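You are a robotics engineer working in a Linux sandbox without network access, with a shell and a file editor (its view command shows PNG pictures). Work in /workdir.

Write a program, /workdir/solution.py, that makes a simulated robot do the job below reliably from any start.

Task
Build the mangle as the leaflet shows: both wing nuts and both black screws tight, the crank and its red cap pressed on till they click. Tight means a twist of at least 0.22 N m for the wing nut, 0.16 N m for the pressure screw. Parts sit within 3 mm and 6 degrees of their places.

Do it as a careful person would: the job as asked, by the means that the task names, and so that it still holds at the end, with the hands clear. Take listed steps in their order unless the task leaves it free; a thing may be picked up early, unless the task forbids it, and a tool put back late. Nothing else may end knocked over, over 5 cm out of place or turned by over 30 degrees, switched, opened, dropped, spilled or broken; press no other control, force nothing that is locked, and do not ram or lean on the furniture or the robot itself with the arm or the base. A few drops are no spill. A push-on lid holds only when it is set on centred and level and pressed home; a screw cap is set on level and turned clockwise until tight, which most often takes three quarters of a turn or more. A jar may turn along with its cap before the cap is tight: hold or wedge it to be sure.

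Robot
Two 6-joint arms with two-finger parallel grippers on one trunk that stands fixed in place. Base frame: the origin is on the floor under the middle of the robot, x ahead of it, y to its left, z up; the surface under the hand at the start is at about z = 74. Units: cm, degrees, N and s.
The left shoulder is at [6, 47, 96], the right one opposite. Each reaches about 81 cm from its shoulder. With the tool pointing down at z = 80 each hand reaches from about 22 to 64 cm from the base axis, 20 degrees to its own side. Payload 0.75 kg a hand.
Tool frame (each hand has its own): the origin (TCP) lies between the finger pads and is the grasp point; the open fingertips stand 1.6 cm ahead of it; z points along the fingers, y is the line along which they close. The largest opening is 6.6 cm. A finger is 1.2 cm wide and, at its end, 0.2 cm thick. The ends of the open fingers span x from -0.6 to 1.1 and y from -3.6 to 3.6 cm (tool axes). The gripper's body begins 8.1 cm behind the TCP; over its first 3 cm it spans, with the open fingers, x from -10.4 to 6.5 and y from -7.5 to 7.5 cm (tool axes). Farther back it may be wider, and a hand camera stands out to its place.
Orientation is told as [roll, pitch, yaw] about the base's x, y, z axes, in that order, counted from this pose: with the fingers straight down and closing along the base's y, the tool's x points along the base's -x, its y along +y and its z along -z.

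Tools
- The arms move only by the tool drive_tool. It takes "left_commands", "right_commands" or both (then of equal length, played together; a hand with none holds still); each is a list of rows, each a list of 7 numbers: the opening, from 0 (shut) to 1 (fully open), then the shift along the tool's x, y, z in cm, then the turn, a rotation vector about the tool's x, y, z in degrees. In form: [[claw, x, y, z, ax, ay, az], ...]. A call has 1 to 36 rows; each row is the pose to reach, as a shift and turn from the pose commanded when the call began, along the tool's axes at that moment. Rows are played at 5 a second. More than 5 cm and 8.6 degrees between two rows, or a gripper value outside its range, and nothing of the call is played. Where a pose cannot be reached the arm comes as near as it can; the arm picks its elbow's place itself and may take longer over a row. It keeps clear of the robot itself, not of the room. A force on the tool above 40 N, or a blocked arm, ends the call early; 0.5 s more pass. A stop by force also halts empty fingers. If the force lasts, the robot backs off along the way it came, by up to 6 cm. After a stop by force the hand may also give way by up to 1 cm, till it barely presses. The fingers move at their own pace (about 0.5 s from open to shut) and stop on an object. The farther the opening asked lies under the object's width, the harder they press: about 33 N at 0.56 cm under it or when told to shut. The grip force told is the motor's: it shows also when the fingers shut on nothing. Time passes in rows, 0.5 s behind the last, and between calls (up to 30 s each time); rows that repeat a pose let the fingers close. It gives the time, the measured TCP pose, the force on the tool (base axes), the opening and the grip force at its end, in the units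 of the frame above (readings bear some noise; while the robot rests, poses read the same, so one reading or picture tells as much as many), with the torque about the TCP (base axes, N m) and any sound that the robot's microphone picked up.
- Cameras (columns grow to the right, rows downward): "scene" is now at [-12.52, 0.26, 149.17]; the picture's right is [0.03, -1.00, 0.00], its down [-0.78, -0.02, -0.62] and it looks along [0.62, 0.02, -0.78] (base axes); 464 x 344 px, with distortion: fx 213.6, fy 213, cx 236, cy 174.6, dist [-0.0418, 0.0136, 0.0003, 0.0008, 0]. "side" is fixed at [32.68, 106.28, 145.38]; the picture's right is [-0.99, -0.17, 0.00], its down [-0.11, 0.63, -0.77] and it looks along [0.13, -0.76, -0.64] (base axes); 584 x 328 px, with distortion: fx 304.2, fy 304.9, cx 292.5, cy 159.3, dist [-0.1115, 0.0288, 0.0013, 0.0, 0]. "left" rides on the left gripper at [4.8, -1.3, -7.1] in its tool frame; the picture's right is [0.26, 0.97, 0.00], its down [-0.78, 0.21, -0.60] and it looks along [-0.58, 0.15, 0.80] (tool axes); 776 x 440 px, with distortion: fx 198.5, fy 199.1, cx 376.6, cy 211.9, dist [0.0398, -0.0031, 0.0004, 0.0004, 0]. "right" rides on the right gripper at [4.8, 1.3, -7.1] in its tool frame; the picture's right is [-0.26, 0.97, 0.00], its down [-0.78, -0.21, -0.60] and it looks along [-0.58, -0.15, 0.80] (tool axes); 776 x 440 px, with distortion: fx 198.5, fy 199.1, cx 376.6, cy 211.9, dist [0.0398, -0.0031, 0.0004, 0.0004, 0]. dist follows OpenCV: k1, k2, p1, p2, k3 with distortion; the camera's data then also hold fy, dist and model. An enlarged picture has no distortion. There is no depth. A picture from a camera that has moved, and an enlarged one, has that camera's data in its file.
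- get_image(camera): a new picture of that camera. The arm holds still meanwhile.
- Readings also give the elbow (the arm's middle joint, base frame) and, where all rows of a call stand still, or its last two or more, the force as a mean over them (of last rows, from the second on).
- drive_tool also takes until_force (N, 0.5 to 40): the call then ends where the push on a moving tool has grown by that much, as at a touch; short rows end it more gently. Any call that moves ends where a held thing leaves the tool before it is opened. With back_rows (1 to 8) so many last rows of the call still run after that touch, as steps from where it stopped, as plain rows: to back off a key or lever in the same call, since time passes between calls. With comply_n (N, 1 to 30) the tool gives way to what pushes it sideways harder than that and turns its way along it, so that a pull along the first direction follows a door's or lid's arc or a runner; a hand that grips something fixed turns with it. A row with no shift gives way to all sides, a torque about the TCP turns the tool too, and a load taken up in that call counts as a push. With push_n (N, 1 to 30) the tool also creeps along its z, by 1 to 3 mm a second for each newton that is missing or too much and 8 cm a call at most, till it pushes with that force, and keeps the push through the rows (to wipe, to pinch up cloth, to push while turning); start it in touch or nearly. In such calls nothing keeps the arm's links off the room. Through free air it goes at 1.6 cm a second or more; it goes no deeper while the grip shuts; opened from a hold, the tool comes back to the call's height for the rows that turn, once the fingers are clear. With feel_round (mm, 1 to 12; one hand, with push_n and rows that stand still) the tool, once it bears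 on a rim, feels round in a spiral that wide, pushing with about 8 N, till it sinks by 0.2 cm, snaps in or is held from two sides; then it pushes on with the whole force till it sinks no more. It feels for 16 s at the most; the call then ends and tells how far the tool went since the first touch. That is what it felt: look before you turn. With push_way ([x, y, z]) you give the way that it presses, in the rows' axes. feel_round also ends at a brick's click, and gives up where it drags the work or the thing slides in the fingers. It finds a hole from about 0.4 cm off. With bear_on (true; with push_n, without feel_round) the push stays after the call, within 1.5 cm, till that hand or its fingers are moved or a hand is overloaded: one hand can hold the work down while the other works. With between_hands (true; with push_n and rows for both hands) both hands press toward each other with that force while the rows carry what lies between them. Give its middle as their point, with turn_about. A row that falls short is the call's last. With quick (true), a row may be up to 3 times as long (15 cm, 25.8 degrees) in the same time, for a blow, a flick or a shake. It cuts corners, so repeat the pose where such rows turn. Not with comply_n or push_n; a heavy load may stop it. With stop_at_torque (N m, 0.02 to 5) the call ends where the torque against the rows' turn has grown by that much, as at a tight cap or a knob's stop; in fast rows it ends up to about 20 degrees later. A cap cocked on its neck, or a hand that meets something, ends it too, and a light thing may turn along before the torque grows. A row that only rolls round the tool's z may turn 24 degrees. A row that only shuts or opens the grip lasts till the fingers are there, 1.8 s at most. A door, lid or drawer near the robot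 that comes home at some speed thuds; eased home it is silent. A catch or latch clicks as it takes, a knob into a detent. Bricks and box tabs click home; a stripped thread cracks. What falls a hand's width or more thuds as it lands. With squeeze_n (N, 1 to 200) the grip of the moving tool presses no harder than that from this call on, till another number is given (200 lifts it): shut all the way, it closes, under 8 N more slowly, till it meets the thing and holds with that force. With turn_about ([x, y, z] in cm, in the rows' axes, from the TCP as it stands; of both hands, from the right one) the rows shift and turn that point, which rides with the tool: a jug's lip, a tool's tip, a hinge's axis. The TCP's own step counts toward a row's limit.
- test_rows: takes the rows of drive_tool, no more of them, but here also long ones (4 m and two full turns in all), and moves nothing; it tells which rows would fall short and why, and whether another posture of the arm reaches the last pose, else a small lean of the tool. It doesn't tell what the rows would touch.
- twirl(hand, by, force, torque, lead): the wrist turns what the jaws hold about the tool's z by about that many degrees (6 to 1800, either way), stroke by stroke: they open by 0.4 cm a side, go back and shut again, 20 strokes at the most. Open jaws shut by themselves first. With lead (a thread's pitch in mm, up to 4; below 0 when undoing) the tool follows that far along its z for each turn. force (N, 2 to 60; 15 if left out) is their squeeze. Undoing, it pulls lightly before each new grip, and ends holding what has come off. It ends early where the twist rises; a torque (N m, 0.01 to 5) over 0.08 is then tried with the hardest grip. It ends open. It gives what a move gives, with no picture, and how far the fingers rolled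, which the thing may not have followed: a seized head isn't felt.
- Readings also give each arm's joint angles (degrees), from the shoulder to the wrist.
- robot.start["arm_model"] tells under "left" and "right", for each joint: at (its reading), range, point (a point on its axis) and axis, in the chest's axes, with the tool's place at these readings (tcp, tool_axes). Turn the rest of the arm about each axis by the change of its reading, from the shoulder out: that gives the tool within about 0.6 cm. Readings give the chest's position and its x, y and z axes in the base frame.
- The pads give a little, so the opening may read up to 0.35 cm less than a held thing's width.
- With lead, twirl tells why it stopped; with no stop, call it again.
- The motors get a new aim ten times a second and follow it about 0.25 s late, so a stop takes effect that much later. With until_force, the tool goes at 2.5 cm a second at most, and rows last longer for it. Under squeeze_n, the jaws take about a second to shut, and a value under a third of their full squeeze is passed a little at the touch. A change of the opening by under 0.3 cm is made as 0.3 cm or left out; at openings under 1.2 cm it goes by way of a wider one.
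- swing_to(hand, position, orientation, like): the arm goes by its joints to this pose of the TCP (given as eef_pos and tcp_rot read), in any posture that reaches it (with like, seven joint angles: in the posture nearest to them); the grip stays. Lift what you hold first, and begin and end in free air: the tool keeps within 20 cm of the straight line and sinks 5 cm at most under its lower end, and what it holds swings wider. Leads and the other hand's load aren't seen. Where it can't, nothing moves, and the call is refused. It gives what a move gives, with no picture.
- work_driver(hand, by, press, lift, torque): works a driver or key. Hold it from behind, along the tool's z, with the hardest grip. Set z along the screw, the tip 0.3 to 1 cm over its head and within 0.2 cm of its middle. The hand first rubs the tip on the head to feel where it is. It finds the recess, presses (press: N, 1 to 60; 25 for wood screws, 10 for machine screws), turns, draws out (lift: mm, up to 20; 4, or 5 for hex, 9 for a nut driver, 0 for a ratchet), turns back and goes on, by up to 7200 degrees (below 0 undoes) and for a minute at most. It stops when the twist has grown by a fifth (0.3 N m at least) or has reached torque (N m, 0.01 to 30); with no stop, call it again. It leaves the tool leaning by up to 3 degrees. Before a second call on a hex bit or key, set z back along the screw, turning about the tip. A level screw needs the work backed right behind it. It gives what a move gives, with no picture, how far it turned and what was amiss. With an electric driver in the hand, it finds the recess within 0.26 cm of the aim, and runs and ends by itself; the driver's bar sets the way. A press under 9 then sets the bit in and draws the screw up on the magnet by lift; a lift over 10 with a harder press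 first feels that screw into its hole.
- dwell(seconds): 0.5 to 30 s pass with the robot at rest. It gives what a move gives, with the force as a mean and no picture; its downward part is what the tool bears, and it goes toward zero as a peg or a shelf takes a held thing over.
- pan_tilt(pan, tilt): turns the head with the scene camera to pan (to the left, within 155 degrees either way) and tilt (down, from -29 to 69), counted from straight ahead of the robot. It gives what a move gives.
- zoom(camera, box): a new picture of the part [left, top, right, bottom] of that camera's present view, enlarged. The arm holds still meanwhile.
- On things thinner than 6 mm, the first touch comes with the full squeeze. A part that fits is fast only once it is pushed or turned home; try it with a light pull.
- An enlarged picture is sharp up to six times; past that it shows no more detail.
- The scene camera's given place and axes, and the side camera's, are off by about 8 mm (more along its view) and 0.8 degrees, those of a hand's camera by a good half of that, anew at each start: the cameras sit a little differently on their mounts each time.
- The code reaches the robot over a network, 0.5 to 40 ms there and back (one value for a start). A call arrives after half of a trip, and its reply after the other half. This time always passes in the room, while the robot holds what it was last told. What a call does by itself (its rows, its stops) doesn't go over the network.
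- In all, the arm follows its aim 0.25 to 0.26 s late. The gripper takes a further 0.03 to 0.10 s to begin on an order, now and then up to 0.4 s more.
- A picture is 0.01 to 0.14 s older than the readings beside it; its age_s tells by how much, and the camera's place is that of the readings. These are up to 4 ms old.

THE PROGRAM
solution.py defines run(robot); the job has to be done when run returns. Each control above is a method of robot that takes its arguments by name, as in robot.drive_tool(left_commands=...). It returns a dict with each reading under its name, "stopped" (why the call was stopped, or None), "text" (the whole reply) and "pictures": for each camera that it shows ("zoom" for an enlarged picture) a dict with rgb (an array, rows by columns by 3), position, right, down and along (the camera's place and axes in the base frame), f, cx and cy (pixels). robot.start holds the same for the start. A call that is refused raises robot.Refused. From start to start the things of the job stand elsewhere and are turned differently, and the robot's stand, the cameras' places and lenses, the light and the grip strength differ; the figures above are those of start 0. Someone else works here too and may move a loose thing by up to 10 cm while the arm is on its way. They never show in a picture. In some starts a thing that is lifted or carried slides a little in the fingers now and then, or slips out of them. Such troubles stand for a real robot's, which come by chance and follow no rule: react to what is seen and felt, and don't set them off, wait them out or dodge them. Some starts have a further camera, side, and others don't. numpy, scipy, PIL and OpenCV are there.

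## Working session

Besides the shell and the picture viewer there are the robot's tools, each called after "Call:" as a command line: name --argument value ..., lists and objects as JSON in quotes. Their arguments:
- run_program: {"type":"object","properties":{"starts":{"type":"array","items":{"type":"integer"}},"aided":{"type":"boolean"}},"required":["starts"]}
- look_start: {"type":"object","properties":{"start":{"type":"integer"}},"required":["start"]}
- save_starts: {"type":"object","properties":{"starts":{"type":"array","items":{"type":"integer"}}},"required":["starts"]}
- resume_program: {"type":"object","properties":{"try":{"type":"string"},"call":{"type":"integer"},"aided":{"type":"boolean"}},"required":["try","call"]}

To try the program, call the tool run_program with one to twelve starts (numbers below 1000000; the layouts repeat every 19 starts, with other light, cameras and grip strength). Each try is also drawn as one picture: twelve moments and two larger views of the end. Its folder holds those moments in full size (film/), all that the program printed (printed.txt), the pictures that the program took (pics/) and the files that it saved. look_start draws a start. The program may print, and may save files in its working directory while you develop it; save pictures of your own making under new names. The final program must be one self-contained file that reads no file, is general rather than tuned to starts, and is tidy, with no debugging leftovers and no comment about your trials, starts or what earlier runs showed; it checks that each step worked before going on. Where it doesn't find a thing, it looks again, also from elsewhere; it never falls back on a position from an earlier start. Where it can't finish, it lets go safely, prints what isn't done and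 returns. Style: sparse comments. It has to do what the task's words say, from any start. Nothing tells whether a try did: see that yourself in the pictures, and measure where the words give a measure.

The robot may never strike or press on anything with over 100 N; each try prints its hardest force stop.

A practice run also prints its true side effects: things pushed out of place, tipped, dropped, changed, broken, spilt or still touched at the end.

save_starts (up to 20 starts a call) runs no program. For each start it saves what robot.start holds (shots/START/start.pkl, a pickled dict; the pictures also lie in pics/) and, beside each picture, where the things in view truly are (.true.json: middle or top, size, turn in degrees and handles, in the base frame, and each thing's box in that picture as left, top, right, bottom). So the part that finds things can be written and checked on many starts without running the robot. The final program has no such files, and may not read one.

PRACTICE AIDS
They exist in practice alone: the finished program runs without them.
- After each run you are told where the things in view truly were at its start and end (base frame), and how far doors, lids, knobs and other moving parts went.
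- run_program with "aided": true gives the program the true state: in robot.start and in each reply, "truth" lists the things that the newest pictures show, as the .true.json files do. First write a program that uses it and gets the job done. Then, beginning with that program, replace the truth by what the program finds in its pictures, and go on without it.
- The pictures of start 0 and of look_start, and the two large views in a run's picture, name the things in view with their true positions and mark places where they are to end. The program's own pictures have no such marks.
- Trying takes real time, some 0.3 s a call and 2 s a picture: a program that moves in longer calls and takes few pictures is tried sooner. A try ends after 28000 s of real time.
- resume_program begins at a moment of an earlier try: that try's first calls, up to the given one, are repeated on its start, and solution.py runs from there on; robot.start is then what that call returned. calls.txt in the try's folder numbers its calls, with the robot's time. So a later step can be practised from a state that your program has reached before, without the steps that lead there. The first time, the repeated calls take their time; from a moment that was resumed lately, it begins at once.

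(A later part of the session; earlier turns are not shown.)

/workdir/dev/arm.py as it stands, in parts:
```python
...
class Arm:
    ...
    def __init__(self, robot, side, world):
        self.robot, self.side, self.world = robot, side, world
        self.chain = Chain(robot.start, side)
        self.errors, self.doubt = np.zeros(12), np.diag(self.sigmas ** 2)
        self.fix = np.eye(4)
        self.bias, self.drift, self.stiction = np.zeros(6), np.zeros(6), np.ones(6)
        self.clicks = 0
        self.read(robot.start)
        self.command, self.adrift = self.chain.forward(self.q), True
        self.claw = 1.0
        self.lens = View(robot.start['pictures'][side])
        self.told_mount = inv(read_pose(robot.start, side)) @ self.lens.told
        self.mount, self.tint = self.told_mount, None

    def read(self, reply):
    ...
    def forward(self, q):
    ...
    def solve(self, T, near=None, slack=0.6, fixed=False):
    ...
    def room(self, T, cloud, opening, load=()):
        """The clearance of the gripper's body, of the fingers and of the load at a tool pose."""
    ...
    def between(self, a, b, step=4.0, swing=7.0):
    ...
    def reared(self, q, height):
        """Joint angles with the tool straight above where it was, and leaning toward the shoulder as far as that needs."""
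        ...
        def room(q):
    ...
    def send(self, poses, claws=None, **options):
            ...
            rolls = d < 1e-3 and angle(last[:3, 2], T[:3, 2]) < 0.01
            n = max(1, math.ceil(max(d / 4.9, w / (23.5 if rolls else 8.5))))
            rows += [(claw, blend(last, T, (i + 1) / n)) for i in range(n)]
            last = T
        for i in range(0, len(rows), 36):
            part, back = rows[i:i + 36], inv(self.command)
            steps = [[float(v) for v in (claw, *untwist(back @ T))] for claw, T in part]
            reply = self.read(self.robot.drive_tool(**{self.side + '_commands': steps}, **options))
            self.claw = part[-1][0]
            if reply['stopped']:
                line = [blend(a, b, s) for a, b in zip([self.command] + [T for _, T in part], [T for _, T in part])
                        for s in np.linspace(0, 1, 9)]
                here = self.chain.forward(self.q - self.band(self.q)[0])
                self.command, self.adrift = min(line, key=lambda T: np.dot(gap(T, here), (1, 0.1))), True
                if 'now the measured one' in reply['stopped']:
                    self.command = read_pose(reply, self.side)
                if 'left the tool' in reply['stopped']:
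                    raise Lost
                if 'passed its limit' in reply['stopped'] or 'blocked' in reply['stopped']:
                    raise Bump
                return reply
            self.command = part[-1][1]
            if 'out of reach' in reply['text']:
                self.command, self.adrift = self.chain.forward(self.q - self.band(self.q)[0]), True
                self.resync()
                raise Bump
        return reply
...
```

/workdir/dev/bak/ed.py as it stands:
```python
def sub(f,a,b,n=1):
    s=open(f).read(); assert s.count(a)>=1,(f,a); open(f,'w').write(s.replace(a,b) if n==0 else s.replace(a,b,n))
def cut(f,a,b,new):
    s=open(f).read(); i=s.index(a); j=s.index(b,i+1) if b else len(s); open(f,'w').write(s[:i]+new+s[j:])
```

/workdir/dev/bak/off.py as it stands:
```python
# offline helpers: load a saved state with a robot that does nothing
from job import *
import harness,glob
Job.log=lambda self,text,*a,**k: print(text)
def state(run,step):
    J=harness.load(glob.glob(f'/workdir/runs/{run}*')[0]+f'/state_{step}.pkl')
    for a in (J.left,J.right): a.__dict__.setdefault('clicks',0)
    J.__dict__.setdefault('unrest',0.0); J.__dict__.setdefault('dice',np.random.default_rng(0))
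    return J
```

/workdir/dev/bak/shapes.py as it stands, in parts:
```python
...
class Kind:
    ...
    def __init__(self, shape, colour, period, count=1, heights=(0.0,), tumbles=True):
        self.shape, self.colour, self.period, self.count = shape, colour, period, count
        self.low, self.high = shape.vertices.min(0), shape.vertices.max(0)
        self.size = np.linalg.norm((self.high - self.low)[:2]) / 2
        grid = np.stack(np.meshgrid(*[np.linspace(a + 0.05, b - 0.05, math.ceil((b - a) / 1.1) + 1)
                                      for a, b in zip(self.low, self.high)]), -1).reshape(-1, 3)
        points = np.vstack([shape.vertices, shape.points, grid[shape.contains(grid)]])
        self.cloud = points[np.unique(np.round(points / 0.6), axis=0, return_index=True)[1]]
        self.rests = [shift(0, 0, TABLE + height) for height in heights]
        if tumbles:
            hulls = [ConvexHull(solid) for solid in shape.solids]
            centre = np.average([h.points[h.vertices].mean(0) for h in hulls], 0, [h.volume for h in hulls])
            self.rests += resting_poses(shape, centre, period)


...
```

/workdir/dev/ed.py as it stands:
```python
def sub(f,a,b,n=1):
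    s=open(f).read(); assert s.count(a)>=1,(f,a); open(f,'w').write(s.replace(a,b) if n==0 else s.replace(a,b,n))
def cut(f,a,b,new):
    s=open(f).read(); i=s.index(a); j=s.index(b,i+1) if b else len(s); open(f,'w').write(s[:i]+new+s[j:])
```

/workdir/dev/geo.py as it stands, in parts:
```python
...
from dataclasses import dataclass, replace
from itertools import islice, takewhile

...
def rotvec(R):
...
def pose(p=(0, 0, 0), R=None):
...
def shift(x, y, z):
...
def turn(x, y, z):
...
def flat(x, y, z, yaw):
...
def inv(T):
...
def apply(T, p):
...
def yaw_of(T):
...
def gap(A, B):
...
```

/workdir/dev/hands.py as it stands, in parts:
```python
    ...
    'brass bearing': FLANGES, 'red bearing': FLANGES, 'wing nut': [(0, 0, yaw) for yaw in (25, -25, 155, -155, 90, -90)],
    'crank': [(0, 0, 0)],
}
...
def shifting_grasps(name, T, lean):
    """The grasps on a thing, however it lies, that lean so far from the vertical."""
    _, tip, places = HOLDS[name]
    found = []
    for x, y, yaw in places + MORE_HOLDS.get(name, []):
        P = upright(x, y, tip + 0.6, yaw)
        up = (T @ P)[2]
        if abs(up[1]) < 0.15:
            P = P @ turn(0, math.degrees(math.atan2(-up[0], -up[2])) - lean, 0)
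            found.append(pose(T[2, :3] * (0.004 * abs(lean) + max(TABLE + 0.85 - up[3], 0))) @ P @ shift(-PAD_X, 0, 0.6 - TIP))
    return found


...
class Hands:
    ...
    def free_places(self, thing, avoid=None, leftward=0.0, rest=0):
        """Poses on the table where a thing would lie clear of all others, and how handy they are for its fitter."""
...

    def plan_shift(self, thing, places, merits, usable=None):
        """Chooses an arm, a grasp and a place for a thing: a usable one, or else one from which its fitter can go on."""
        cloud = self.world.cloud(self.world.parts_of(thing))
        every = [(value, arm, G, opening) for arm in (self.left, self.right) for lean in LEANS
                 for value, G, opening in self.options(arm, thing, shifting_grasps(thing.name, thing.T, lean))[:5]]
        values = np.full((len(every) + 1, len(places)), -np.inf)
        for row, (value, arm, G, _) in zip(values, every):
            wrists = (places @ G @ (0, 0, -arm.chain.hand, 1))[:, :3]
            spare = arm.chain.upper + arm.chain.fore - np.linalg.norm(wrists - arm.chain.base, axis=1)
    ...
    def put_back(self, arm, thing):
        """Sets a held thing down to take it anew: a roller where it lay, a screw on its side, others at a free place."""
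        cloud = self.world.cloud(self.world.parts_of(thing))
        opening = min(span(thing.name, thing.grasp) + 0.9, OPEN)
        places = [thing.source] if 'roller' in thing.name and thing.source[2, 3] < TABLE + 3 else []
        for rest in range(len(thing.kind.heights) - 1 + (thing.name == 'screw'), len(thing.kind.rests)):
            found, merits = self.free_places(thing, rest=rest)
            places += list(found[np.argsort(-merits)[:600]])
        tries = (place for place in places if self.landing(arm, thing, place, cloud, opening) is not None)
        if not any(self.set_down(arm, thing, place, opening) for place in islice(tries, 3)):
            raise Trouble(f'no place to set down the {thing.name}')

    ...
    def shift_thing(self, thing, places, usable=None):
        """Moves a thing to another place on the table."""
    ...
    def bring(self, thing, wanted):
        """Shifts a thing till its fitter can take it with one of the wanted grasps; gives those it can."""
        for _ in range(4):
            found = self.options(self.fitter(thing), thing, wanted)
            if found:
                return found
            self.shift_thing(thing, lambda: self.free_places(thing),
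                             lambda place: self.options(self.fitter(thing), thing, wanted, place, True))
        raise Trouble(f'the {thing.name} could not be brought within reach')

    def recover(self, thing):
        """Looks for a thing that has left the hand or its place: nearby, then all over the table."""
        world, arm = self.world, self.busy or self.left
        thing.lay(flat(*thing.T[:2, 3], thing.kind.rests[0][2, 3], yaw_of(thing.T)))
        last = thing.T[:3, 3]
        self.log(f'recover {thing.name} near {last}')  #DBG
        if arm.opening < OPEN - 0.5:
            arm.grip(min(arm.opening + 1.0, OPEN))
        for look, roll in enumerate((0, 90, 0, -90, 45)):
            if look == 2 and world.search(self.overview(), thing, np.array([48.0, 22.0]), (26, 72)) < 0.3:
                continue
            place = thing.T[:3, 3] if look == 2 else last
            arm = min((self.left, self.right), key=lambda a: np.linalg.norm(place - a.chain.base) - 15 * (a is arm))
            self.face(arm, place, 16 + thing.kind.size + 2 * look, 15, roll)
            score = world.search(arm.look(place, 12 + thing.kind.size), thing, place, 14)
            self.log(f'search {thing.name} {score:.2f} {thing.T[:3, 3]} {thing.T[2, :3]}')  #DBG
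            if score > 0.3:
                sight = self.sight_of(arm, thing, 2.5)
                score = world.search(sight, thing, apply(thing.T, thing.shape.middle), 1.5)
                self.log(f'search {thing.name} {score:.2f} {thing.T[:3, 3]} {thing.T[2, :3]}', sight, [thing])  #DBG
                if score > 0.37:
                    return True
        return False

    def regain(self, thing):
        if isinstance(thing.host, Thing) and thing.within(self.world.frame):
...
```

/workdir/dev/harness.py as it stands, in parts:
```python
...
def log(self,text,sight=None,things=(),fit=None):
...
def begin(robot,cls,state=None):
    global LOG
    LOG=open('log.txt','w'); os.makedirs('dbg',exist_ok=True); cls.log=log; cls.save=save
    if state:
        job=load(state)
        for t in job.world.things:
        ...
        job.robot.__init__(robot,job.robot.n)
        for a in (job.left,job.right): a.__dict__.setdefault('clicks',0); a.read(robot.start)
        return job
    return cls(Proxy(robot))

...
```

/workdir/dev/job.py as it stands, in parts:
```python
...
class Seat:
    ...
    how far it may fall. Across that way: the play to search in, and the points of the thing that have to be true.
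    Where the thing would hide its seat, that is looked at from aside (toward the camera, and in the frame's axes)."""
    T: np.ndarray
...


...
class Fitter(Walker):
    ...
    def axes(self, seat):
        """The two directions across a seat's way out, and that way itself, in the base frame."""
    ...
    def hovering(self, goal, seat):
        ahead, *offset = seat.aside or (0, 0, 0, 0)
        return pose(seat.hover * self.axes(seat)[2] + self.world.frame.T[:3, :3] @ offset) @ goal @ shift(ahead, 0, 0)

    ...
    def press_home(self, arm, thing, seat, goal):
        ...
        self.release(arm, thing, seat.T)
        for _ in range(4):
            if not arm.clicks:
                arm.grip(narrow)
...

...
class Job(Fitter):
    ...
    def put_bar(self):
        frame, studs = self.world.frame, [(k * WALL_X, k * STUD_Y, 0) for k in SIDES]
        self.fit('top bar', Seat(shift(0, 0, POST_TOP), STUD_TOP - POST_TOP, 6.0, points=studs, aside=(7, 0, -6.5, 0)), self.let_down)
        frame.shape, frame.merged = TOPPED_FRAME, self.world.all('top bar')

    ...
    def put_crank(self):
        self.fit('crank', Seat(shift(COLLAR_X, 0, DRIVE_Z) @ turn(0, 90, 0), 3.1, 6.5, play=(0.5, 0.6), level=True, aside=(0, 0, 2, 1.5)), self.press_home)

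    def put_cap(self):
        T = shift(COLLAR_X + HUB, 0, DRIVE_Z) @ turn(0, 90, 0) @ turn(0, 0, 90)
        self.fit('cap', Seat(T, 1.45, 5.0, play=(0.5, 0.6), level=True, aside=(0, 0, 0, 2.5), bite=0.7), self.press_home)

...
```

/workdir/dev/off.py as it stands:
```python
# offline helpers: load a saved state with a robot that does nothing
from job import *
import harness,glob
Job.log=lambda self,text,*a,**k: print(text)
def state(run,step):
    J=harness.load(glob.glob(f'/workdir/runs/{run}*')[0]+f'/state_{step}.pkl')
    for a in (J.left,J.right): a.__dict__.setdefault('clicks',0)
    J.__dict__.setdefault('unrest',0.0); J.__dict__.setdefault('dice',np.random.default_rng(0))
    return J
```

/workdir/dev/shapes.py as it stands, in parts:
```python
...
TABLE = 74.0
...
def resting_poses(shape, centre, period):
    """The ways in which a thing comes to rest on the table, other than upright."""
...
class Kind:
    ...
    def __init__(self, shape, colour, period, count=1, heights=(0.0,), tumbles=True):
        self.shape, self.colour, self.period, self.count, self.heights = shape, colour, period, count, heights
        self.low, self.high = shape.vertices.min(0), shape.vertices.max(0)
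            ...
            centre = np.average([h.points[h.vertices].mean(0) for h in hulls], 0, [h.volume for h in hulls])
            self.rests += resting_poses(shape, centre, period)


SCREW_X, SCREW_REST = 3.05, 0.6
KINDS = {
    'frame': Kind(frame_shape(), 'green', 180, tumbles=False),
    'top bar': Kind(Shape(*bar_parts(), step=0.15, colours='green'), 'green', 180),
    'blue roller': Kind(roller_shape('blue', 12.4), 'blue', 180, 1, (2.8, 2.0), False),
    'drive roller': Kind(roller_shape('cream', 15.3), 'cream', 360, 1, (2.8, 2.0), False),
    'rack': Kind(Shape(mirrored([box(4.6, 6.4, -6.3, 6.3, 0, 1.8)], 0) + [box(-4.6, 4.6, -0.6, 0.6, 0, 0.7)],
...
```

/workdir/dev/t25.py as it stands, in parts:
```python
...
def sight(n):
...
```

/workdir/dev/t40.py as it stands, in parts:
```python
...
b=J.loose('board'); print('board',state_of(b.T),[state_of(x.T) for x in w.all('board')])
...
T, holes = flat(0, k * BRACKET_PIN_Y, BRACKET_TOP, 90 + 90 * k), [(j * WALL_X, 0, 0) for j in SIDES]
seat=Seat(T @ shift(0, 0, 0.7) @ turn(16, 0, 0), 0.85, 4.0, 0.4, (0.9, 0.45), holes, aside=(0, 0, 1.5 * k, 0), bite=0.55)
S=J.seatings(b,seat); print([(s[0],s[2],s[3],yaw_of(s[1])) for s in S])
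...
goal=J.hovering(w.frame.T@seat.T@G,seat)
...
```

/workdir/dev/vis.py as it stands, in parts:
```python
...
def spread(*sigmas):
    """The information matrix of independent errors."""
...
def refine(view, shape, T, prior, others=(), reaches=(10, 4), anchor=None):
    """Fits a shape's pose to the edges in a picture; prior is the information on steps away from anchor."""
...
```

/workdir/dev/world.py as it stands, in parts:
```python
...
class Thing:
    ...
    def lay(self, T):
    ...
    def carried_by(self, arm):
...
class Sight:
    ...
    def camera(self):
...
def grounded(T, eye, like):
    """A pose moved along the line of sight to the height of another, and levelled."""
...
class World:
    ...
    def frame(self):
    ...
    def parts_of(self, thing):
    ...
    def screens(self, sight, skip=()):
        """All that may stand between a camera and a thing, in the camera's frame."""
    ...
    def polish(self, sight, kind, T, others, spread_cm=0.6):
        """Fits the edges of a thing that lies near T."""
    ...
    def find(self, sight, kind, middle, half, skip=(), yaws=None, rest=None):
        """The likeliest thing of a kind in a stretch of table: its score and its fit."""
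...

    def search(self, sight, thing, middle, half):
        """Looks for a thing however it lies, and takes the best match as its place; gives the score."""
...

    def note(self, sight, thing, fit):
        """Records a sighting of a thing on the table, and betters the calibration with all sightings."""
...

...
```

```bash
cd /workdir/dev; cat > t42.py <<'E'
exec(open('t40.py').read().split('path=arm.route')[0])
cloud,load=w.cloud(arm=arm),arm.load(); g=arm.solve(goal)
for z in (114,118,122):
    h=arm.reared(g,z); print(z,h)
    if h is None: continue
    for q in [h]+arm.between(h,g,2):
        T=arm.forward(q); B=inv(w.frame.T)@T@b.seat
        print(q.round(0),B[:3,3].round(1),rotvec(B@turn(0,0,180)).round(0),arm.room(T,cloud,5.7,load).round(1))
E
python t42.py | tail -n +8
```

```text
114 [ 34.8   48.86  35.17   6.67 103.58 111.33]
[ 35.  49.  35.   7. 104. 111.] [ 0.1  8.5 18.8] [-10.  -2.  -0.] [6.1 3.6 0.7]
[ 35.  51.  35.   7. 103. 111.] [ 0.1  8.5 17.1] [-12.  -2.  -0.] [5.6 3.3 0.6]
[ 35.  53.  34.   7. 103. 111.] [ 0.1  8.5 15.4] [-13.  -1.  -0.] [5.5 3.  0.6]
[ 35.  55.  34.   6. 103. 111.] [ 0.   8.4 13.6] [-15.  -1.  -0.] [5.2 2.7 0.9]
[ 35.  57.  34.   6. 103. 111.] [ 0.   8.3 11.9] [-16.   0.   0.] [4.6 2.4 1.3]
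118 [ 34.71  42.31  39.34   6.83 100.   110.84]
[ 35.  42.  39.   7. 100. 111.] [ 0.2  8.7 22.8] [-5. -4. -1.] [7.2 5.3 2.9]
[ 35.  45.  38.   7. 101. 111.] [ 0.2  8.8 21. ] [-7. -4. -1.] [6.8 4.4 2.4]
[ 35.  47.  37.   7. 101. 111.] [ 0.2  8.8 19.2] [-9. -3. -0.] [6.3 4.  0.6]
[ 35.  50.  36.   7. 102. 111.] [ 0.2  8.8 17.4] [-10.  -2.  -0.] [5.5 3.5 0.7]
[ 35.  52.  35.   7. 102. 111.] [ 0.1  8.7 15.6] [-12.  -2.  -0.] [5.5 3.1 0.6]
[ 35.  54.  35.   6. 103. 111.] [ 0.1  8.5 13.7] [-14.  -1.  -0.] [5.3 2.7 0.7]
[ 35.  57.  34.   6. 103. 111.] [ 0.   8.3 11.9] [-16.   0.   0.] [4.6 2.4 1.3]
122 [ 34.66  41.46  33.08   7.07 104.07 111.32]
[ 35.  41.  33.   7. 104. 111.] [ 0.2  8.8 26.9] [-2. -6. -1.] [8.1 4.  4.1]
[ 35.  43.  33.   7. 104. 111.] [ 0.3  8.9 25. ] [-4. -5. -1.] [7.7 4.  3.6]
[ 35.  45.  33.   7. 104. 111.] [ 0.3  9.  23.1] [-6. -4. -1.] [7.  4.  3.2]
[ 35.  47.  33.   7. 104. 111.] [ 0.3  9.  21.3] [-7. -4. -0.] [6.6 4.8 2.7]
[ 35.  49.  33.   7. 104. 111.] [ 0.3  9.  19.4] [-9. -3. -0.] [6.  4.2 0.9]
[ 35.  51.  33.   7. 103. 111.] [ 0.2  8.9 17.5] [-11.  -2.  -0.] [5.4 3.7 0.8]
[ 35.  53.  33.   7. 103. 111.] [ 0.2  8.8 15.6] [-13.  -1.  -0.] [5.5 3.3 0.5]
[ 35.  55.  33.   7. 103. 111.] [ 0.1  8.6 13.8] [-14.  -1.  -0.] [5.2 2.8 0.7]
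[ 35.  57.  34.   6. 103. 111.] [ 0.   8.3 11.9] [-16.   0.   0.] [4.6 2.4 1.3]
```

```bash
cd /workdir/dev; python - <<'E'
from ed import *
sub('job.py',"""        ahead, *offset = seat.aside or (0, 0, 0, 0)
        return pose(seat.hover * self.axes(seat)[2] + self.world.frame.T[:3, :3] @ offset) @ goal @ shift(ahead, 0, 0)""",
"""        (ahead, y, z, roll), R = seat.aside or (0, 0, 0, 0), self.world.frame.T[:3, :3]
        place = goal[:3, 3] + seat.hover * self.axes(seat)[2] + R @ (0, y, z)
        return pose(place, rot(roll * R[:, 0]) @ goal[:3, :3]) @ shift(ahead, 0, 0)""")
sub('job.py',"that is looked at from aside (toward the camera, and in the frame's axes).","that is looked at from aside (toward the camera, back, up, and rolled).")
sub('job.py',"aside=(7, 0, -6.5, 0)","aside=(7, -6.5, 0, 0)")
sub('job.py',"aside=(0, 0, 1.5 * k, 0)","aside=(0, 3.2 * k, 0.5, 14 * (k > 0))")
sub('job.py',"aside=(0, 0, 2, 1.5)","aside=(0, 2, 1.5, 0)")
sub('job.py',"aside=(0, 0, 0, 2.5)","aside=(0, 0, 2.5, 0)")
E
sed -i 's/aside=(0, 0, 1.5 \* k, 0)/aside=(0, 3.2 * k, 0.5, 14 * (k > 0))/' t40.py t41.py;  python t40.py | tail -14 | head -11; python t41.py | grep -n "" | sed -n '1,3p;7p;12,14p'
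```

```text
[21. 31. 51.  1. 94. 70.] [-13.8  10.2  27. ] [  3.  -0. -27.] [5.9 4.  4.4]
[24. 33. 48.  1. 94. 77.] [-11.6  10.6  26.9] [  3.  -0. -22.] [5.9 4.  4.5]
[26. 35. 46.  1. 95. 84.] [-9.3 10.9 26.8] [  3.  -1. -18.] [5.6 7.8 5.7]
[28. 36. 43.  1. 96. 91.] [-6.9 11.1 26.7] [  3.  -1. -13.] [5.5 7.7 6. ]
[31. 38. 40.  2. 97. 98.] [-4.6 11.1 26.6] [ 3. -1. -9.] [5.8 7.8 5.5]
[ 33.  40.  37.   2.  98. 105.] [-2.3 10.9 26.4] [ 4. -2. -4.] [6.3 7.8 4.8]
[ 36.  41.  34.   2.  99. 112.] [ 0.1 10.7 26.3] [ 4. -2.  0.] [7.1 4.  5.5]
[ 36.  43.  39.   2.  95. 112.] [ 0.2 11.  22.9] [ 2. -2.  0.] [6.5 7.5 3.2]
[ 36.  44.  43.   2.  91. 112.] [ 0.2 11.1 19.5] [ 1. -1.  0.] [6.2 5.9 2.5]
[ 36.  45.  47.   2.  87. 112.] [ 0.2 10.9 16. ] [-1. -1.  0.] [6.1 3.9 2.3]
[ 36.  46.  52.   2.  83. 112.] [ 0.  10.5 12.6] [-2.  0.  0.] [3.2 2.7 1.8]
1:[(np.float64(-0.5853622828197111), np.int64(0), np.float64(0.2), 180.0), (np.float64(-0.19947692384198623), np.int64(0), np.float64(0.2), -7.016709298534876e-15)]
2:1 180 [ 36.  46.  52.   2.  83. 112.] [3.22 2.45 1.83]
3:1 180 [ 35.  52.  46.   6.  96. 111.] [3.28 0.59 0.28]
7:1 0 [ 37.  47.  50.   2.  83. -68.] [3.22 2.45 1.83]
12:[(np.float64(-0.055354417893161034), np.int64(0), np.float64(0.2), 180.0), (np.float64(-0.899689731002273), np.int64(0), np.float64(0.2), -7.016709298534876e-15)]
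13:-1 180 [ 52.   7. 119. -13.  41. -42.] [5.28 3.3  1.3 ]
14:-1 180 [ 49.  12. 114. -13.  39. -46.] [3.28 0.59 0.28]
```

Call:
resume_program --try "049_start3" --call 948 --aided true

```text
start 3: the program ran to its end; ended at 1320 s after 22 calls; force stops 0; side effects: none; picture: runs/052_start3/film.png
truly, at the start (base frame, cm): mangle frame middle [47.1, 16.1, 83.8], turned -86.0 degrees; drip pan middle [54.2, -18.2, 75.0], turned -91.0 degrees; drive roller middle [45.2, 35.1, 76.8], turned -90.0 degrees; pressure roller middle [43.8, 42.7, 76.8], turned -90.0 degrees; top bar middle [28.8, 18.6, 75.3], turned -90.0 degrees; brass bearing middle [28.5, -1.1, 75.1], turned -116.0 degrees; sliding bearing middle [35.3, -3.8, 75.7], turned -97.0 degrees; coil spring middle [33.9, -17.3, 75.4], turned -64.0 degrees; spring button middle [24.4, -17.7, 74.7], turned -75.0 degrees; feed board middle [48.0, 51.3, 74.5], turned -2.0 degrees; brass bearing middle [28.2, -7.7, 75.1], turned -85.0 degrees; sliding bearing middle [35.5, -9.5, 75.7], turned -72.0 degrees; coil spring middle [29.4, -16.3, 75.4], turned -67.0 degrees; spring button middle [30.3, -26.8, 74.7], turned -63.0 degrees; feed board middle [52.5, 64.6, 74.5], turned -18.0 degrees; wing nut middle [40.1, 0.6, 75.0], turned -9.0 degrees
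truly, at the end (base frame, cm): mangle frame middle [41.4, 16.5, 83.8], turned -106.0 degrees; drip pan middle [41.5, 16.6, 76.6], turned -106.0 degrees; drive roller middle [41.0, 15.3, 80.4], turned 165.0 degrees; pressure roller middle [41.2, 16.4, 84.3], turned 164.0 degrees; top bar middle [41.3, 16.5, 91.9], turned -106.0 degrees; brass bearing middle [44.2, 26.7, 79.7], turned -106.0 degrees; sliding bearing middle [44.2, 26.6, 85.6], turned -106.0 degrees; coil spring middle [38.7, 6.3, 87.5], turned 21.0 degrees; spring button middle [44.6, 26.5, 89.0], turned 3.0 degrees; feed board middle [42.8, 35.3, 76.0], turned 18.0 degrees; brass bearing middle [38.6, 6.5, 79.7], turned -106.0 degrees; sliding bearing middle [38.6, 6.4, 85.6], turned 74.0 degrees; coil spring middle [44.4, 26.5, 87.5], turned 2.0 degrees; feed board middle [52.5, 64.6, 74.5], turned -18.0 degrees; pressure screw middle [44.2, 26.6, 93.0], turned -73.0 degrees; wing nut middle [41.6, 5.6, 92.8], turned -153.0 degrees
, line 384, in plan_shift
    raise Trouble(f'no way to move the {thing.name}')
world.Trouble: no way to move the board

real 29
```

```bash
cd /workdir/dev; ./lg 052 | cut -c1-200
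```

```text
[948 1286s] fetch board lean 0 height 0.2
[951 1289s] locate 0.48 n 586 fix [-0.07 -0.13 0.03 -0.14 -0.04 -0.21] <1>
[953 1295s] spot board 0.91 edges 0.87 <2>
[958 1300s] take board left miss [-0.05 -0.03 0.14 0.17 0.05 -0.21] opening 5.7 settle [0.13, 0.06]
 [960] drive_tool stopped=stopped in row 18 (left hand): the held thing left the tool; the commanded pose is now the measured one heard=thud
[960 1306s] recover board near [54.37 29.63 74. ]
[964 1310s] search board 0.34 [43.09 34.91 74. ] [-0. 0. 1.]
[965 1310s] search board 0.00 [43.09 34.91 74. ] [-0. 0. 1.] <3>
[967 1314s] search board 0.57 [42.18 34.16 74. ] [0. 0. 1.]
[968 1314s] search board 0.56 [42.18 34.16 74. ] [0. 0. 1.] <4>
 File "solution.py", line 9, in run
 job.py", line 499, in put_boards
 job.py", line 220, in fit
 hands.py", line 462, in persist
 job.py", line 209, in action
 job.py", line 78, in fetch
 hands.py", line 488, in bring
 hands.py", line 480, in shift_thing
 hands.py", line 462, in persist
 hands.py", line 477, in action
 hands.py", line 384, in plan_shift
world.Trouble: no way to move the board
```

View /workdir/runs/052_start3/film.png

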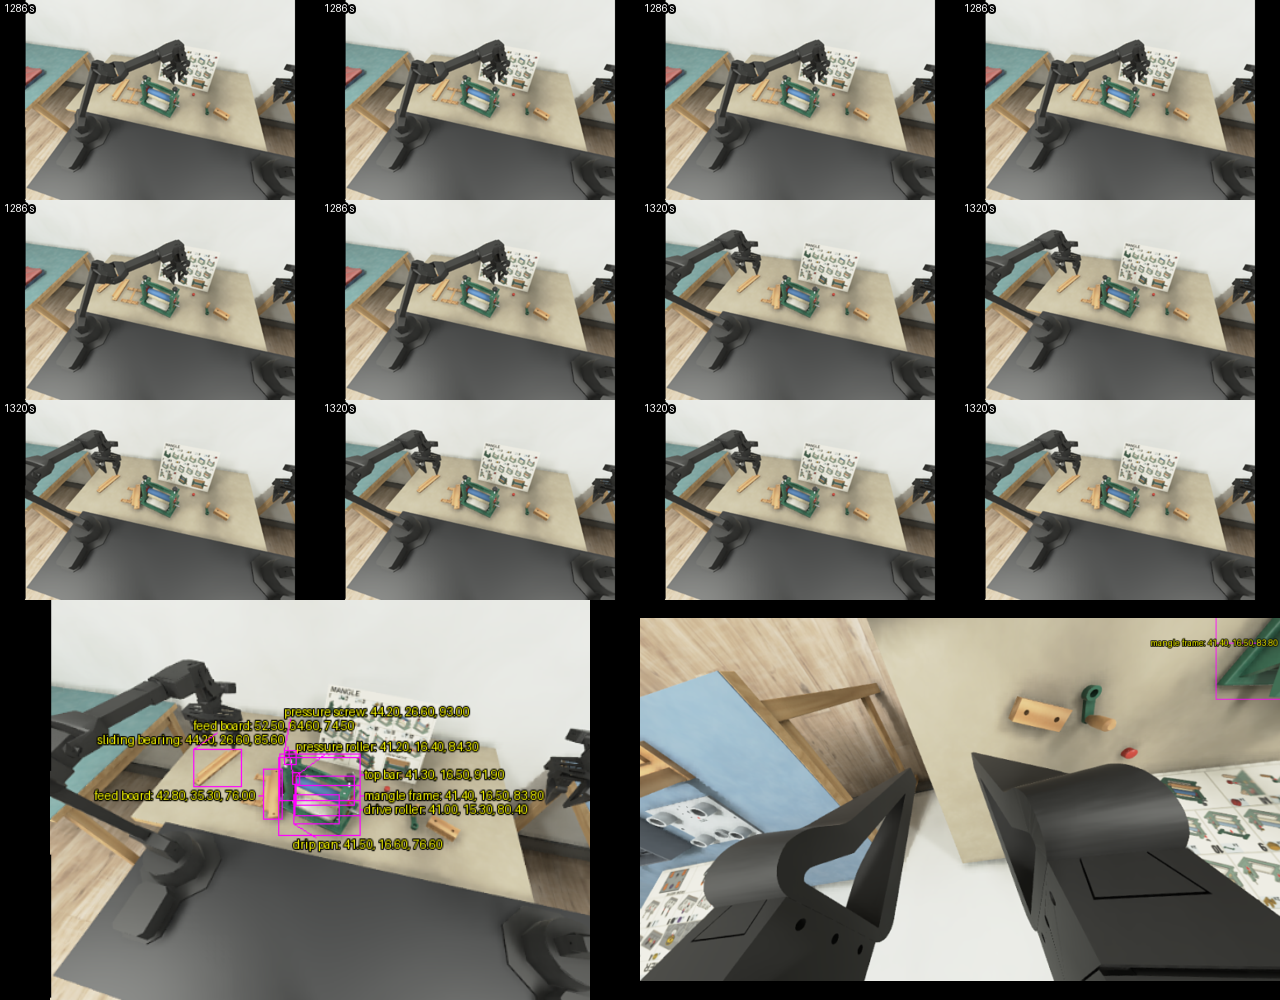

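```bash
cd /workdir/runs; grep -l "left the tool" */log.txt; grep -h "left the tool\|thud" */log.txt | cut -c1-120; grep -A22 "^#95[89]\|^#960" 052_start3/texts.txt | grep "^#\|left_\(eef\|open\|finger\|ft\|mom\)\|stopped\|time" | cut -c1-200
```

```text
017_start7/log.txt
020_start15/log.txt
048_start1/log.txt
052_start3/log.txt
   [39] drive_tool stopped=stopped in row 1 (left hand): the held thing left the tool; the commanded pose is now the mea
world.Trouble: the left arm was stopped: stopped in row 1 (left hand): the held thing left the tool; the commanded pose 
   [40] drive_tool stopped=stopped in row 6 (left hand): the held thing left the tool; the commanded pose is now the mea
  [54] drive_tool stopped=stopped in row 1 (right hand): the held thing left the tool; the commanded pose is now the mea
  [960] drive_tool stopped=stopped in row 18 (left hand): the held thing left the tool; the commanded pose is now the me
#958 drive_tool {'squeeze_n': 40} keys=['stopped', 'text', 'time', "left joints allow a turn about the tool's z of", 'chest position', 'chest axes', 'head pan, tilt', 'truth', 'pictures']
time: 1300.2
left_eef_pos: [48.37, 51.45, 75.64]
left_ft_force: [-0.5, -0.5, 0.9]
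left_moment: [-0.08, -0.03, -0.01]
left_opening: 5.7
left_finger_force: 33.4
#959 drive_tool {} keys=['stopped', 'text', 'time', "left joints allow a turn about the tool's z of", 'chest position', 'chest axes', 'head pan, tilt', 'truth', 'pictures']
time: 1301.1
left_eef_pos: [48.37, 51.45, 79.34]
left_ft_force: [0.1, 0.5, -2.0]
left_moment: [0.03, -0.02, 0.01]
left_opening: 5.7
left_finger_force: 33.4
#960 drive_tool {} keys=['stopped', 'text', 'time', "left joints allow a turn about the tool's z of", 'chest position', 'chest axes', 'head pan, tilt', 'heard', 'stopped in row 18 (left hand)', 'truth
time: 1305.9
left_eef_pos: [54.18, 30.22, 102.59]
left_ft_force: [-1.3, 0.8, 0.1]
left_moment: [0.03, 0.03, -0.02]
left_opening: 0.0
left_finger_force: 25.9
```

```bash
cd /workdir/dev; python - <<'E'
from job import *
np.set_printoptions(precision=2,suppress=True,linewidth=200)
for n,k in KINDS.items():
    print(n,[ (tuple(np.round(T[2,:3],1).tolist()),round(float(T[2,3]-TABLE),1)) for T in k.rests])
E
./lg 048_start1 "\[4[0-9] " | head -22 | cut -c1-140
```

```text
frame [((0.0, 0.0, 1.0), 0.0)]
top bar [((0.0, 0.0, 1.0), 0.0), ((-0.0, 0.0, -1.0), 2.6), ((-0.0, -0.3, -0.9), 2.6)]
blue roller [((0.0, 0.0, 1.0), 2.8), ((0.0, 0.0, 1.0), 2.0)]
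drive roller [((0.0, 0.0, 1.0), 2.8), ((0.0, 0.0, 1.0), 2.0)]
rack [((0.0, 0.0, 1.0), 0.0)]
board [((0.0, 0.0, 1.0), 0.0), ((-0.0, 0.0, -1.0), 1.0)]
pan [((0.0, 0.0, 1.0), 0.0), ((-0.0, 0.0, -1.0), 2.0)]
block [((0.0, 0.0, 1.0), 0.0)]
screw [((0.0, 0.0, 1.0), 0.6), ((-0.0, 0.0, -1.0), 6.0), ((-0.9, -0.5, 0.0), 1.4), ((-1.0, 0.0, 0.0), 1.6)]
crank [((0.0, 0.0, 1.0), 0.0), ((-0.0, -1.0, 0.0), 1.2), ((-0.0, 1.0, 0.0), 1.2)]
red bearing [((0.0, 0.0, 1.0), 0.0), ((-1.0, 0.0, 0.0), 1.2), ((-0.0, -0.6, -0.8), 2.9), ((-0.0, -1.0, 0.0), 1.9), ((-0.0, 0.0, -1.0), 3.4)]
cap [((0.0, 0.0, 1.0), 0.0), ((-0.0, 0.0, -1.0), 1.5), ((-1.0, 0.0, 0.0), 1.1)]
brass bearing [((0.0, 0.0, 1.0), 0.0), ((-1.0, 0.0, 0.0), 1.2), ((-0.0, 0.0, -1.0), 2.2), ((-0.0, -1.0, 0.0), 1.9)]
button [((0.0, 0.0, 1.0), 0.0), ((-0.0, 0.0, -1.0), 1.5), ((-0.7, 0.0, 0.7), 0.3), ((-1.0, 0.0, 0.0), 1.1)]
spring [((0.0, 0.0, 1.0), 0.0), ((-1.0, 0.0, 0.0), 1.0)]
wing nut [((0.0, 0.0, 1.0), 0.0), ((-0.3, -0.9, 0.0), 0.8), ((-0.0, -1.0, 0.0), 0.8), ((-0.3, 0.9, 0.0), 0.8), ((-0.0, -0.8, -0.6), 1.4), ((-0.7, 0.4, 0.6), 0.6), ((-0.7, -0.4, 0.6), 0.6), ((-0.0, 0.0, -1.0), 2.0)]
[43 80s] === saved prepare at call 43
[43 80s] shift pan by right to [34. 16.] 90 lean 24
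[46 87s] spot pan 0.64 edges 0.57 <10>
[52 93s] take pan right miss [-0.03 0.01 -0.05 -0.1 0.34 0.02] opening 0.23 settle [0.27, 0.05]
 [54] drive_tool stopped=stopped in row 1 (right hand): the held thing left the tool; the commanded pose is now the measured one heard=None
[54 94s] recover pan near [65.69 -12.85 74. ]
[58 98s] search pan 0.77 [65.58 -12.84 74. ] [0. -0. 1.]
[59 98s] search pan 0.75 [65.58 -12.85 74. ] [0. -0. 1.] <11>
[59 98s] shift pan by right to [34. 16.] 90 lean 24
[61 101s] spot pan 0.62 edges 0.56 <12>
[66 106s] take pan right miss [0.04 -0.05 0.01 -0.08 -0.12 0.13] opening 0.23 settle [0.21, 0.05]
[69 113s] holds pan 0.37 [0. -0.02 -0.02 0.09 0.96 0.25] 0.40 [-0. -0.01 -0.06 0.08 2.18 0.33] <13>
[74 118s] fetch pan lean 15 height 0.0
[77 128s] locate 0.56 n 947 fix [0.02 -0.01 0.1 0.3 -0.1 0.2 ] <14>
[79 135s] spot pan 0.66 edges 0.58 <15>
[87 142s] take pan left miss [-0.13 -0.02 -0.06 0.05 -0.21 -0.24] opening 0.23 settle [0.21, 0.14, 0.18, 0.16]
[90 146s] holds pan 0.58 [-0. 0.04 -0.01 -0.08 -0.23 0.22] 0.58 [-0. 0.04 -0. -0.12 -0.35 0.29] <16>
[92 148s] holds pan 0.64 [0.01 0. 0.01 -0.1 -0.25 -0. ] 0.64 [0.01 0.01 0.03 -0.2 -0.26 -0.06] <17>
[94 150s] pan (0.45, 0.0, 1) [-0.38 0.47 0. ] f [0. 0.4 1.2]
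[95 151s] pan (-0.5, 0.0, 1) [0.1 -0.05 -0.09] f [5.3 -1.8 -2.3]
[96 152s] pan (-0.5, -0.1, 0) [0.16 -0.12 0.25] f [-1.7 2.8 4. ]
[100 155s] locate 0.49 n 350 fix [-0.12 0.04 0.18 -0.16 0.07 -0.28] <18>
```

```bash
cd /workdir/dev; sed -n '/^def refine/,/^def slide/p' vis.py | head -90; grep -n "def \|^class " vis.py
```

```text
def refine(view, shape, T, prior, others=(), reaches=(10, 4), anchor=None):
    """Fits a shape's pose to the edges in a picture; prior is the information on steps away from anchor."""
    anchor = T if anchor is None else anchor
    fit = Fit(T)
    for reach in reaches:
        i, uv, normal, rim = view.outline(shape, T, others)
        if len(i) < 12:
            return Fit(T)
        offset, weight = peaks(view.profiles(uv, normal, reach + 2))
        weight = weight * view.suits(uv, normal, offset, shape.colour[i], rim)
        trust = np.where(rim, 1.0, 0.6) * min(1.0, 60 / len(i))
        points = shape.points[i]
        rough = 0.025 * view.f[0] / apply(T, points)[:, 2]
        for sigma in np.geomspace(reach / 2, max(0.8, reach / 7), 7):
            now = ((view.project(apply(T, points)) - uv) * normal).sum(1)
            target, firm = pull(offset, weight, now, sigma)
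            J = pixel_rates(view, T, points, normal)
            w = firm * trust / (max(0.5, 0.5 * sigma) ** 2 + rough ** 2)
            H = J.T @ (J * w[:, None])
            T = T @ twist(np.linalg.solve(H + prior, J.T @ (w * (target - now)) - prior @ untwist(inv(anchor) @ T)))
        now = ((view.project(apply(T, points)) - uv) * normal).sum(1)
        close = (weight * np.exp(-0.5 * ((offset - now[:, None]) / np.hypot(1.3, 0.8 * rough)[:, None]) ** 2)).max(1)
        fit = Fit(T, float(close @ trust / trust.sum()), len(i), H)
    return fit


def slide(view, shape, T, radius, others=(), keep=1):
6:def box(x0, x1, y0, y1, z0, z1):
10:def slab(x0, x1, outline):
15:def lathe(profile, x=0.0, y=0.0, n=18):
22:def ring(x, y, z, r, n=18):
26:def mirrored(solids, axis):
32:class Shape:
35:    def __init__(self, solids, rims=(), step=0.2, plain=(), only=None, colours=None, creases=True):
65:    def _sample(self, edges, step, only):
87:    def distance(self, points):
92:    def contains(self, points):
95:    def hides(self, points, eye, margin=0.03):
115:class View:
118:    def __init__(self, picture, tint=None):
133:    def balance(self, tint):
141:    def like(self, colour):
174:    def project(self, p):
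185:    def rays(self, uv):
190:    def inside(self, uv, border=3):
193:    def outline(self, shape, T, others=(), limit=900):
217:    def profiles(self, uv, normal, reach):
230:    def suits(self, uv, normal, offset, colour, rim, apart=0.6):
242:    def bearings(self, stride):
261:def ramp(x, low, high):
265:def tinted_norm(d):
270:def peaks(strength, count=4):
280:def twist(x):
284:def untwist(T):
288:def pixel_rates(view, T, points, normal):
296:def pull(offset, weight, now, sigma):
303:def spread(*sigmas):
308:def carry(T):
317:class Fit:
318:    def __init__(self, T, score=0.0, count=0, info=None):
323:def refine(view, shape, T, prior, others=(), reaches=(10, 4), anchor=None):
349:def slide(view, shape, T, radius, others=(), keep=1):
370:def paint(mask, pixels):
375:def covered(view, others):
386:class Plan:
389:    def __init__(self, view, camera, middle, half, height, scale, others=()):
400:    def warp(self, image):
403:    def pixels(self, p):
407:    def match(self, shape, T, reach):
426:    def like(self, colour):
431:    def window(self, colour, low, size):
```

```bash
cd /workdir/dev; python - <<'E'
from ed import *
cut('world.py',"    def search(","    def note(",'''    def touches(self, thing, T):
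        return cKDTree(self.cloud(self.parts_of(thing))).query(apply(T, thing.kind.cloud))[0].min() < 0.9

    def search(self, sight, thing, middle, half):
        """Looks for a thing however it lies, on the table or on another, and takes the best match as its place; gives the score."""
        found = []
        for lift, rest in product((0, 1.7), thing.kind.rests):
            score, fit = self.find(sight, thing.kind, middle, half, self.parts_of(thing), rest=shift(0, 0, lift) @ rest)
            T = grounded(sight.camera @ fit.T, sight.camera[:3, 3], fit.rest) if fit else None
            if score > 0.3 and (not lift or thing.name != 'frame' and self.touches(thing, T)):
                found.append((score * (1 + 0.08 * (rest[2, 2] > 0.99) - 0.03 * lift), score, T))
        _, score, T = max(found, key=lambda f: f[0], default=(0, 0.0, thing.T))
        thing.lay(T @ turn(0, 0, 180) if thing.name == 'frame' and T[0, 1] < 0 else T)
        return score

    def find_perch(self, sight, thing):
        """Fits a thing that may lean on others in all its freedom."""
        kind, others = thing.kind, self.screens(sight, self.parts_of(thing))
        X, middle = inv(sight.camera) @ thing.T, shift(*kind.shape.middle)
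        a, b = np.minimum(120 / (kind.high - kind.low)[1::-1], 20)
        fits = [refine(sight.view, kind.shape, X @ middle @ turn(*tilt, 0) @ inv(middle), spread(0.8, 0.8, 0.8, a, b, 5), others, (20, 10, 5, 3))
                for tilt in ((0, 0), (a, 0), (-a, 0), (0, b), (0, -b))]
        fit = max(fits, key=lambda f: f.score)
        if fit.score > self.polish(sight, kind, thing.T, others).score + 0.08:
            thing.lay(sight.camera @ fit.T)

''')
sub('geo.py',"islice, takewhile","islice, product, takewhile")
sub('hands.py',"""                if score > 0.37:
                    return True""","""                if score > 0.37:
                    if thing.name != 'frame' and world.touches(thing, thing.T):
                        world.find_perch(sight, thing)
                        self.log(f'search perch {thing.T[:3, 3]} {thing.T[2, :3]}', sight, [thing])  #DBG
                    return True""")
sub('hands.py',"""        thing.lay(flat(*thing.T[:2, 3], thing.kind.rests[0][2, 3], yaw_of(thing.T)))
""","""        where = arm.trail if thing.carried_by(arm) else thing.T
        thing.lay(flat(*where[:2, 3], thing.kind.rests[0][2, 3], yaw_of(thing.T)))
""")
sub('arm.py',"""            self.claw = part[-1][0]
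            if reply['stopped']:""","""            self.claw, self.trail = part[-1][0], self.T
            if reply['stopped']:""")
sub('arm.py',"""                if 'left the tool' in reply['stopped']:
                    raise Lost""","""                if 'left the tool' in reply['stopped']:
                    self.trail = part[max(np.argmin([gap(T, here)[0] for _, T in part]) - 3, 0)][1]
                    raise Lost""")
sub('arm.py',"""        self.claw = 1.0
""","""        self.claw, self.trail = 1.0, self.command
""")
sub('hands.py',"        if abs(up[1]) < 0.15:\n            P = P","        if abs(up[1]) < 0.45:\n            P = P")
sub('hands.py',"""    'crank': [(0, 0, 0)],""","""    'crank': [(0, 0, 0)], 'board': [(x, 1.1, yaw) for x in (-2.5, 2.5) for yaw in (0, 180)],""")
sub('hands.py',"""            self.shift_thing(thing, lambda: self.free_places(thing),
                             lambda""","""            self.shift_thing(thing, lambda: self.places_to_right(thing),
                             lambda""")
sub('hands.py',"        for _ in range(4):\n            found = self.options","        for _ in range(6):\n            found = self.options")
sub('hands.py',"""    def plan_shift(""",'''    def places_to_right(self, thing):
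        """Free places for a thing in every pose of rest that is no less upright than it lies; the more so, the better."""
        rests = [n for n in thing.kind.on_table if thing.kind.rests[n][2, 2] > thing.T[2, 2] - 0.1]
        places, merits = (np.concatenate(a) for a in zip(*(self.free_places(thing, rest=n) for n in rests)))
        return places, merits + 8 * places[:, 2, 2]

    def plan_shift(''')
sub('hands.py',"for rest in range(len(thing.kind.heights) - 1 + (thing.name == 'screw'), len(thing.kind.rests)):","for rest in thing.kind.on_table:")
sub('shapes.py',"""            self.rests += resting_poses(shape, centre, period)
""","""            self.rests += resting_poses(shape, centre, period)
        self.on_table = [n for n, T in enumerate(self.rests) if apply(T, shape.vertices)[:, 2].min() < TABLE + 0.1]
""")
sub('shapes.py',"self.count, self.heights = shape, colour, period, count, heights","self.count = shape, colour, period, count")
sub('harness.py',"a.__dict__.setdefault('clicks',0);","a.__dict__.setdefault('clicks',0); a.__dict__.setdefault('trail',a.command);")
E
python -c "
from job import *
print({n:k.on_table for n,k in KINDS.items()})"
```

```text
{'frame': [], 'top bar': [0, 1, 2], 'blue roller': [1], 'drive roller': [1], 'rack': [0], 'board': [0, 1], 'pan': [0, 1], 'block': [0], 'screw': [1, 2, 3], 'crank': [0, 1, 2], 'red bearing': [0, 1, 2, 3, 4], 'cap': [0, 1, 2], 'brass bearing': [0, 1, 2, 3], 'button': [0, 1, 2, 3], 'spring': [0, 1], 'wing nut': [0, 1, 2, 3, 4, 5, 6, 7]}
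```

Call:
resume_program --try "049_start3" --call 948 --aided true

```text
start 3: the program ran to its end; ended at 1497 s after 147 calls; force stops 0; side effects: none; picture: runs/053_start3/film.png
truly, at the start (base frame, cm): mangle frame middle [47.1, 16.1, 83.8], turned -86.0 degrees; drip pan middle [54.2, -18.2, 75.0], turned -91.0 degrees; drive roller middle [45.2, 35.1, 76.8], turned -90.0 degrees; pressure roller middle [43.8, 42.7, 76.8], turned -90.0 degrees; top bar middle [28.8, 18.6, 75.3], turned -90.0 degrees; brass bearing middle [28.5, -1.1, 75.1], turned -116.0 degrees; sliding bearing middle [35.3, -3.8, 75.7], turned -97.0 degrees; coil spring middle [33.9, -17.3, 75.4], turned -64.0 degrees; spring button middle [24.4, -17.7, 74.7], turned -75.0 degrees; feed board middle [48.0, 51.3, 74.5], turned -2.0 degrees; brass bearing middle [28.2, -7.7, 75.1], turned -85.0 degrees; sliding bearing middle [35.5, -9.5, 75.7], turned -72.0 degrees; coil spring middle [29.4, -16.3, 75.4], turned -67.0 degrees; spring button middle [30.3, -26.8, 74.7], turned -63.0 degrees; feed board middle [52.5, 64.6, 74.5], turned -18.0 degrees; wing nut middle [40.1, 0.6, 75.0], turned -9.0 degrees
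truly, at the end (base frame, cm): mangle frame middle [41.4, 16.5, 83.8], turned -106.0 degrees; drip pan middle [41.5, 16.6, 76.6], turned -106.0 degrees; drive roller middle [41.0, 15.3, 80.4], turned 165.0 degrees; pressure roller middle [41.2, 16.4, 84.3], turned 164.0 degrees; top bar middle [41.3, 16.5, 91.9], turned -106.0 degrees; brass bearing middle [44.2, 26.7, 79.7], turned -106.0 degrees; sliding bearing middle [44.2, 26.6, 85.6], turned -106.0 degrees; coil spring middle [38.7, 6.3, 87.5], turned 20.0 degrees; spring button middle [44.6, 26.5, 89.0], turned 3.0 degrees; feed board middle [47.0, 15.0, 81.7], turned 74.0 degrees; brass bearing middle [38.6, 6.5, 79.7], turned -106.0 degrees; sliding bearing middle [38.6, 6.4, 85.6], turned 74.0 degrees; coil spring middle [44.4, 26.5, 87.5], turned 2.0 degrees; spring button middle [38.8, 6.2, 89.0], turned 21.0 degrees; feed board middle [35.9, 18.0, 81.7], turned -106.0 degrees; pressure screw middle [44.2, 26.6, 93.0], turned -73.0 degrees
real 350
```

```bash
cd /workdir/dev; python an.py 053; ./lg 053 | grep "search\|stack" | cut -c1-250 | head -8; grep stack ../runs/053*/log.txt | tail -1
```

```text
===== 053_start3
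948 board h0.2 S0.55/0.23
975 board h0.2 rub-0.44 S0.68/0.31 =put_boards@1003
1003 crank 30 shaft0.35[-0.15 6.26] rub-0.32 rub-0.33 rub-0.61 rub-0.85 p6 p9 p12 p15 p18 p6 p9 p12 p15 {[1063] heard=snap} p18
1065 cap 30 locate 0.56 n 346[-0.33 -0.22 0.11]<24> shaft0.61[-0.06 6.47] {[1089] heard=snap} p6 =put_cap@1093
[975 1318s] stack frame [41.4, 16.5, 83.8] -106.0 | drip pan -0.12 0.07 2.60 t0 | drive roller 1.26 -0.05 6.40 t90 | pressure rolle 0.15 -0.16 10.30 t90 | top bar 0.03 -0
[1003 1360s] stack frame [41.4, 16.5, 83.8] -106.0 | drip pan -0.12 0.07 2.60 t0 | drive roller 1.26 -0.05 6.40 t90 | pressure rolle 0.15 -0.16 10.30 t90 | top bar 0.03 -
[1003 1360s] stack frame [41.4, 16.5, 83.8] -106.0 | drip pan -0.12 0.07 2.60 t0 | drive roller 1.26 -0.05 6.40 t90 | pressure rolle 0.15 -0.16 10.30 t90 | top bar 0.03 -0.10 17.90 t0 | sliding bearin -10.48 -0.09 11.60 t6 | coil spring 10.55 0.22 13.50 t4 | feed board -0.10 5.80 7.70 t0 | brass bearing 10.38 0.06 5.70 t0 | sliding bearin 10.48 0.09 11.60 t4 | spring button 10.62 0.34 15.00 t4 | feed board 0.07 -5.70 7.70 t0 | pressure screw -10.48 -0.09 19.00 t0 | wing nut 10.42 3.20 18.80 t0 | pressure screw 10.51 -0.00 19.00 t0
```

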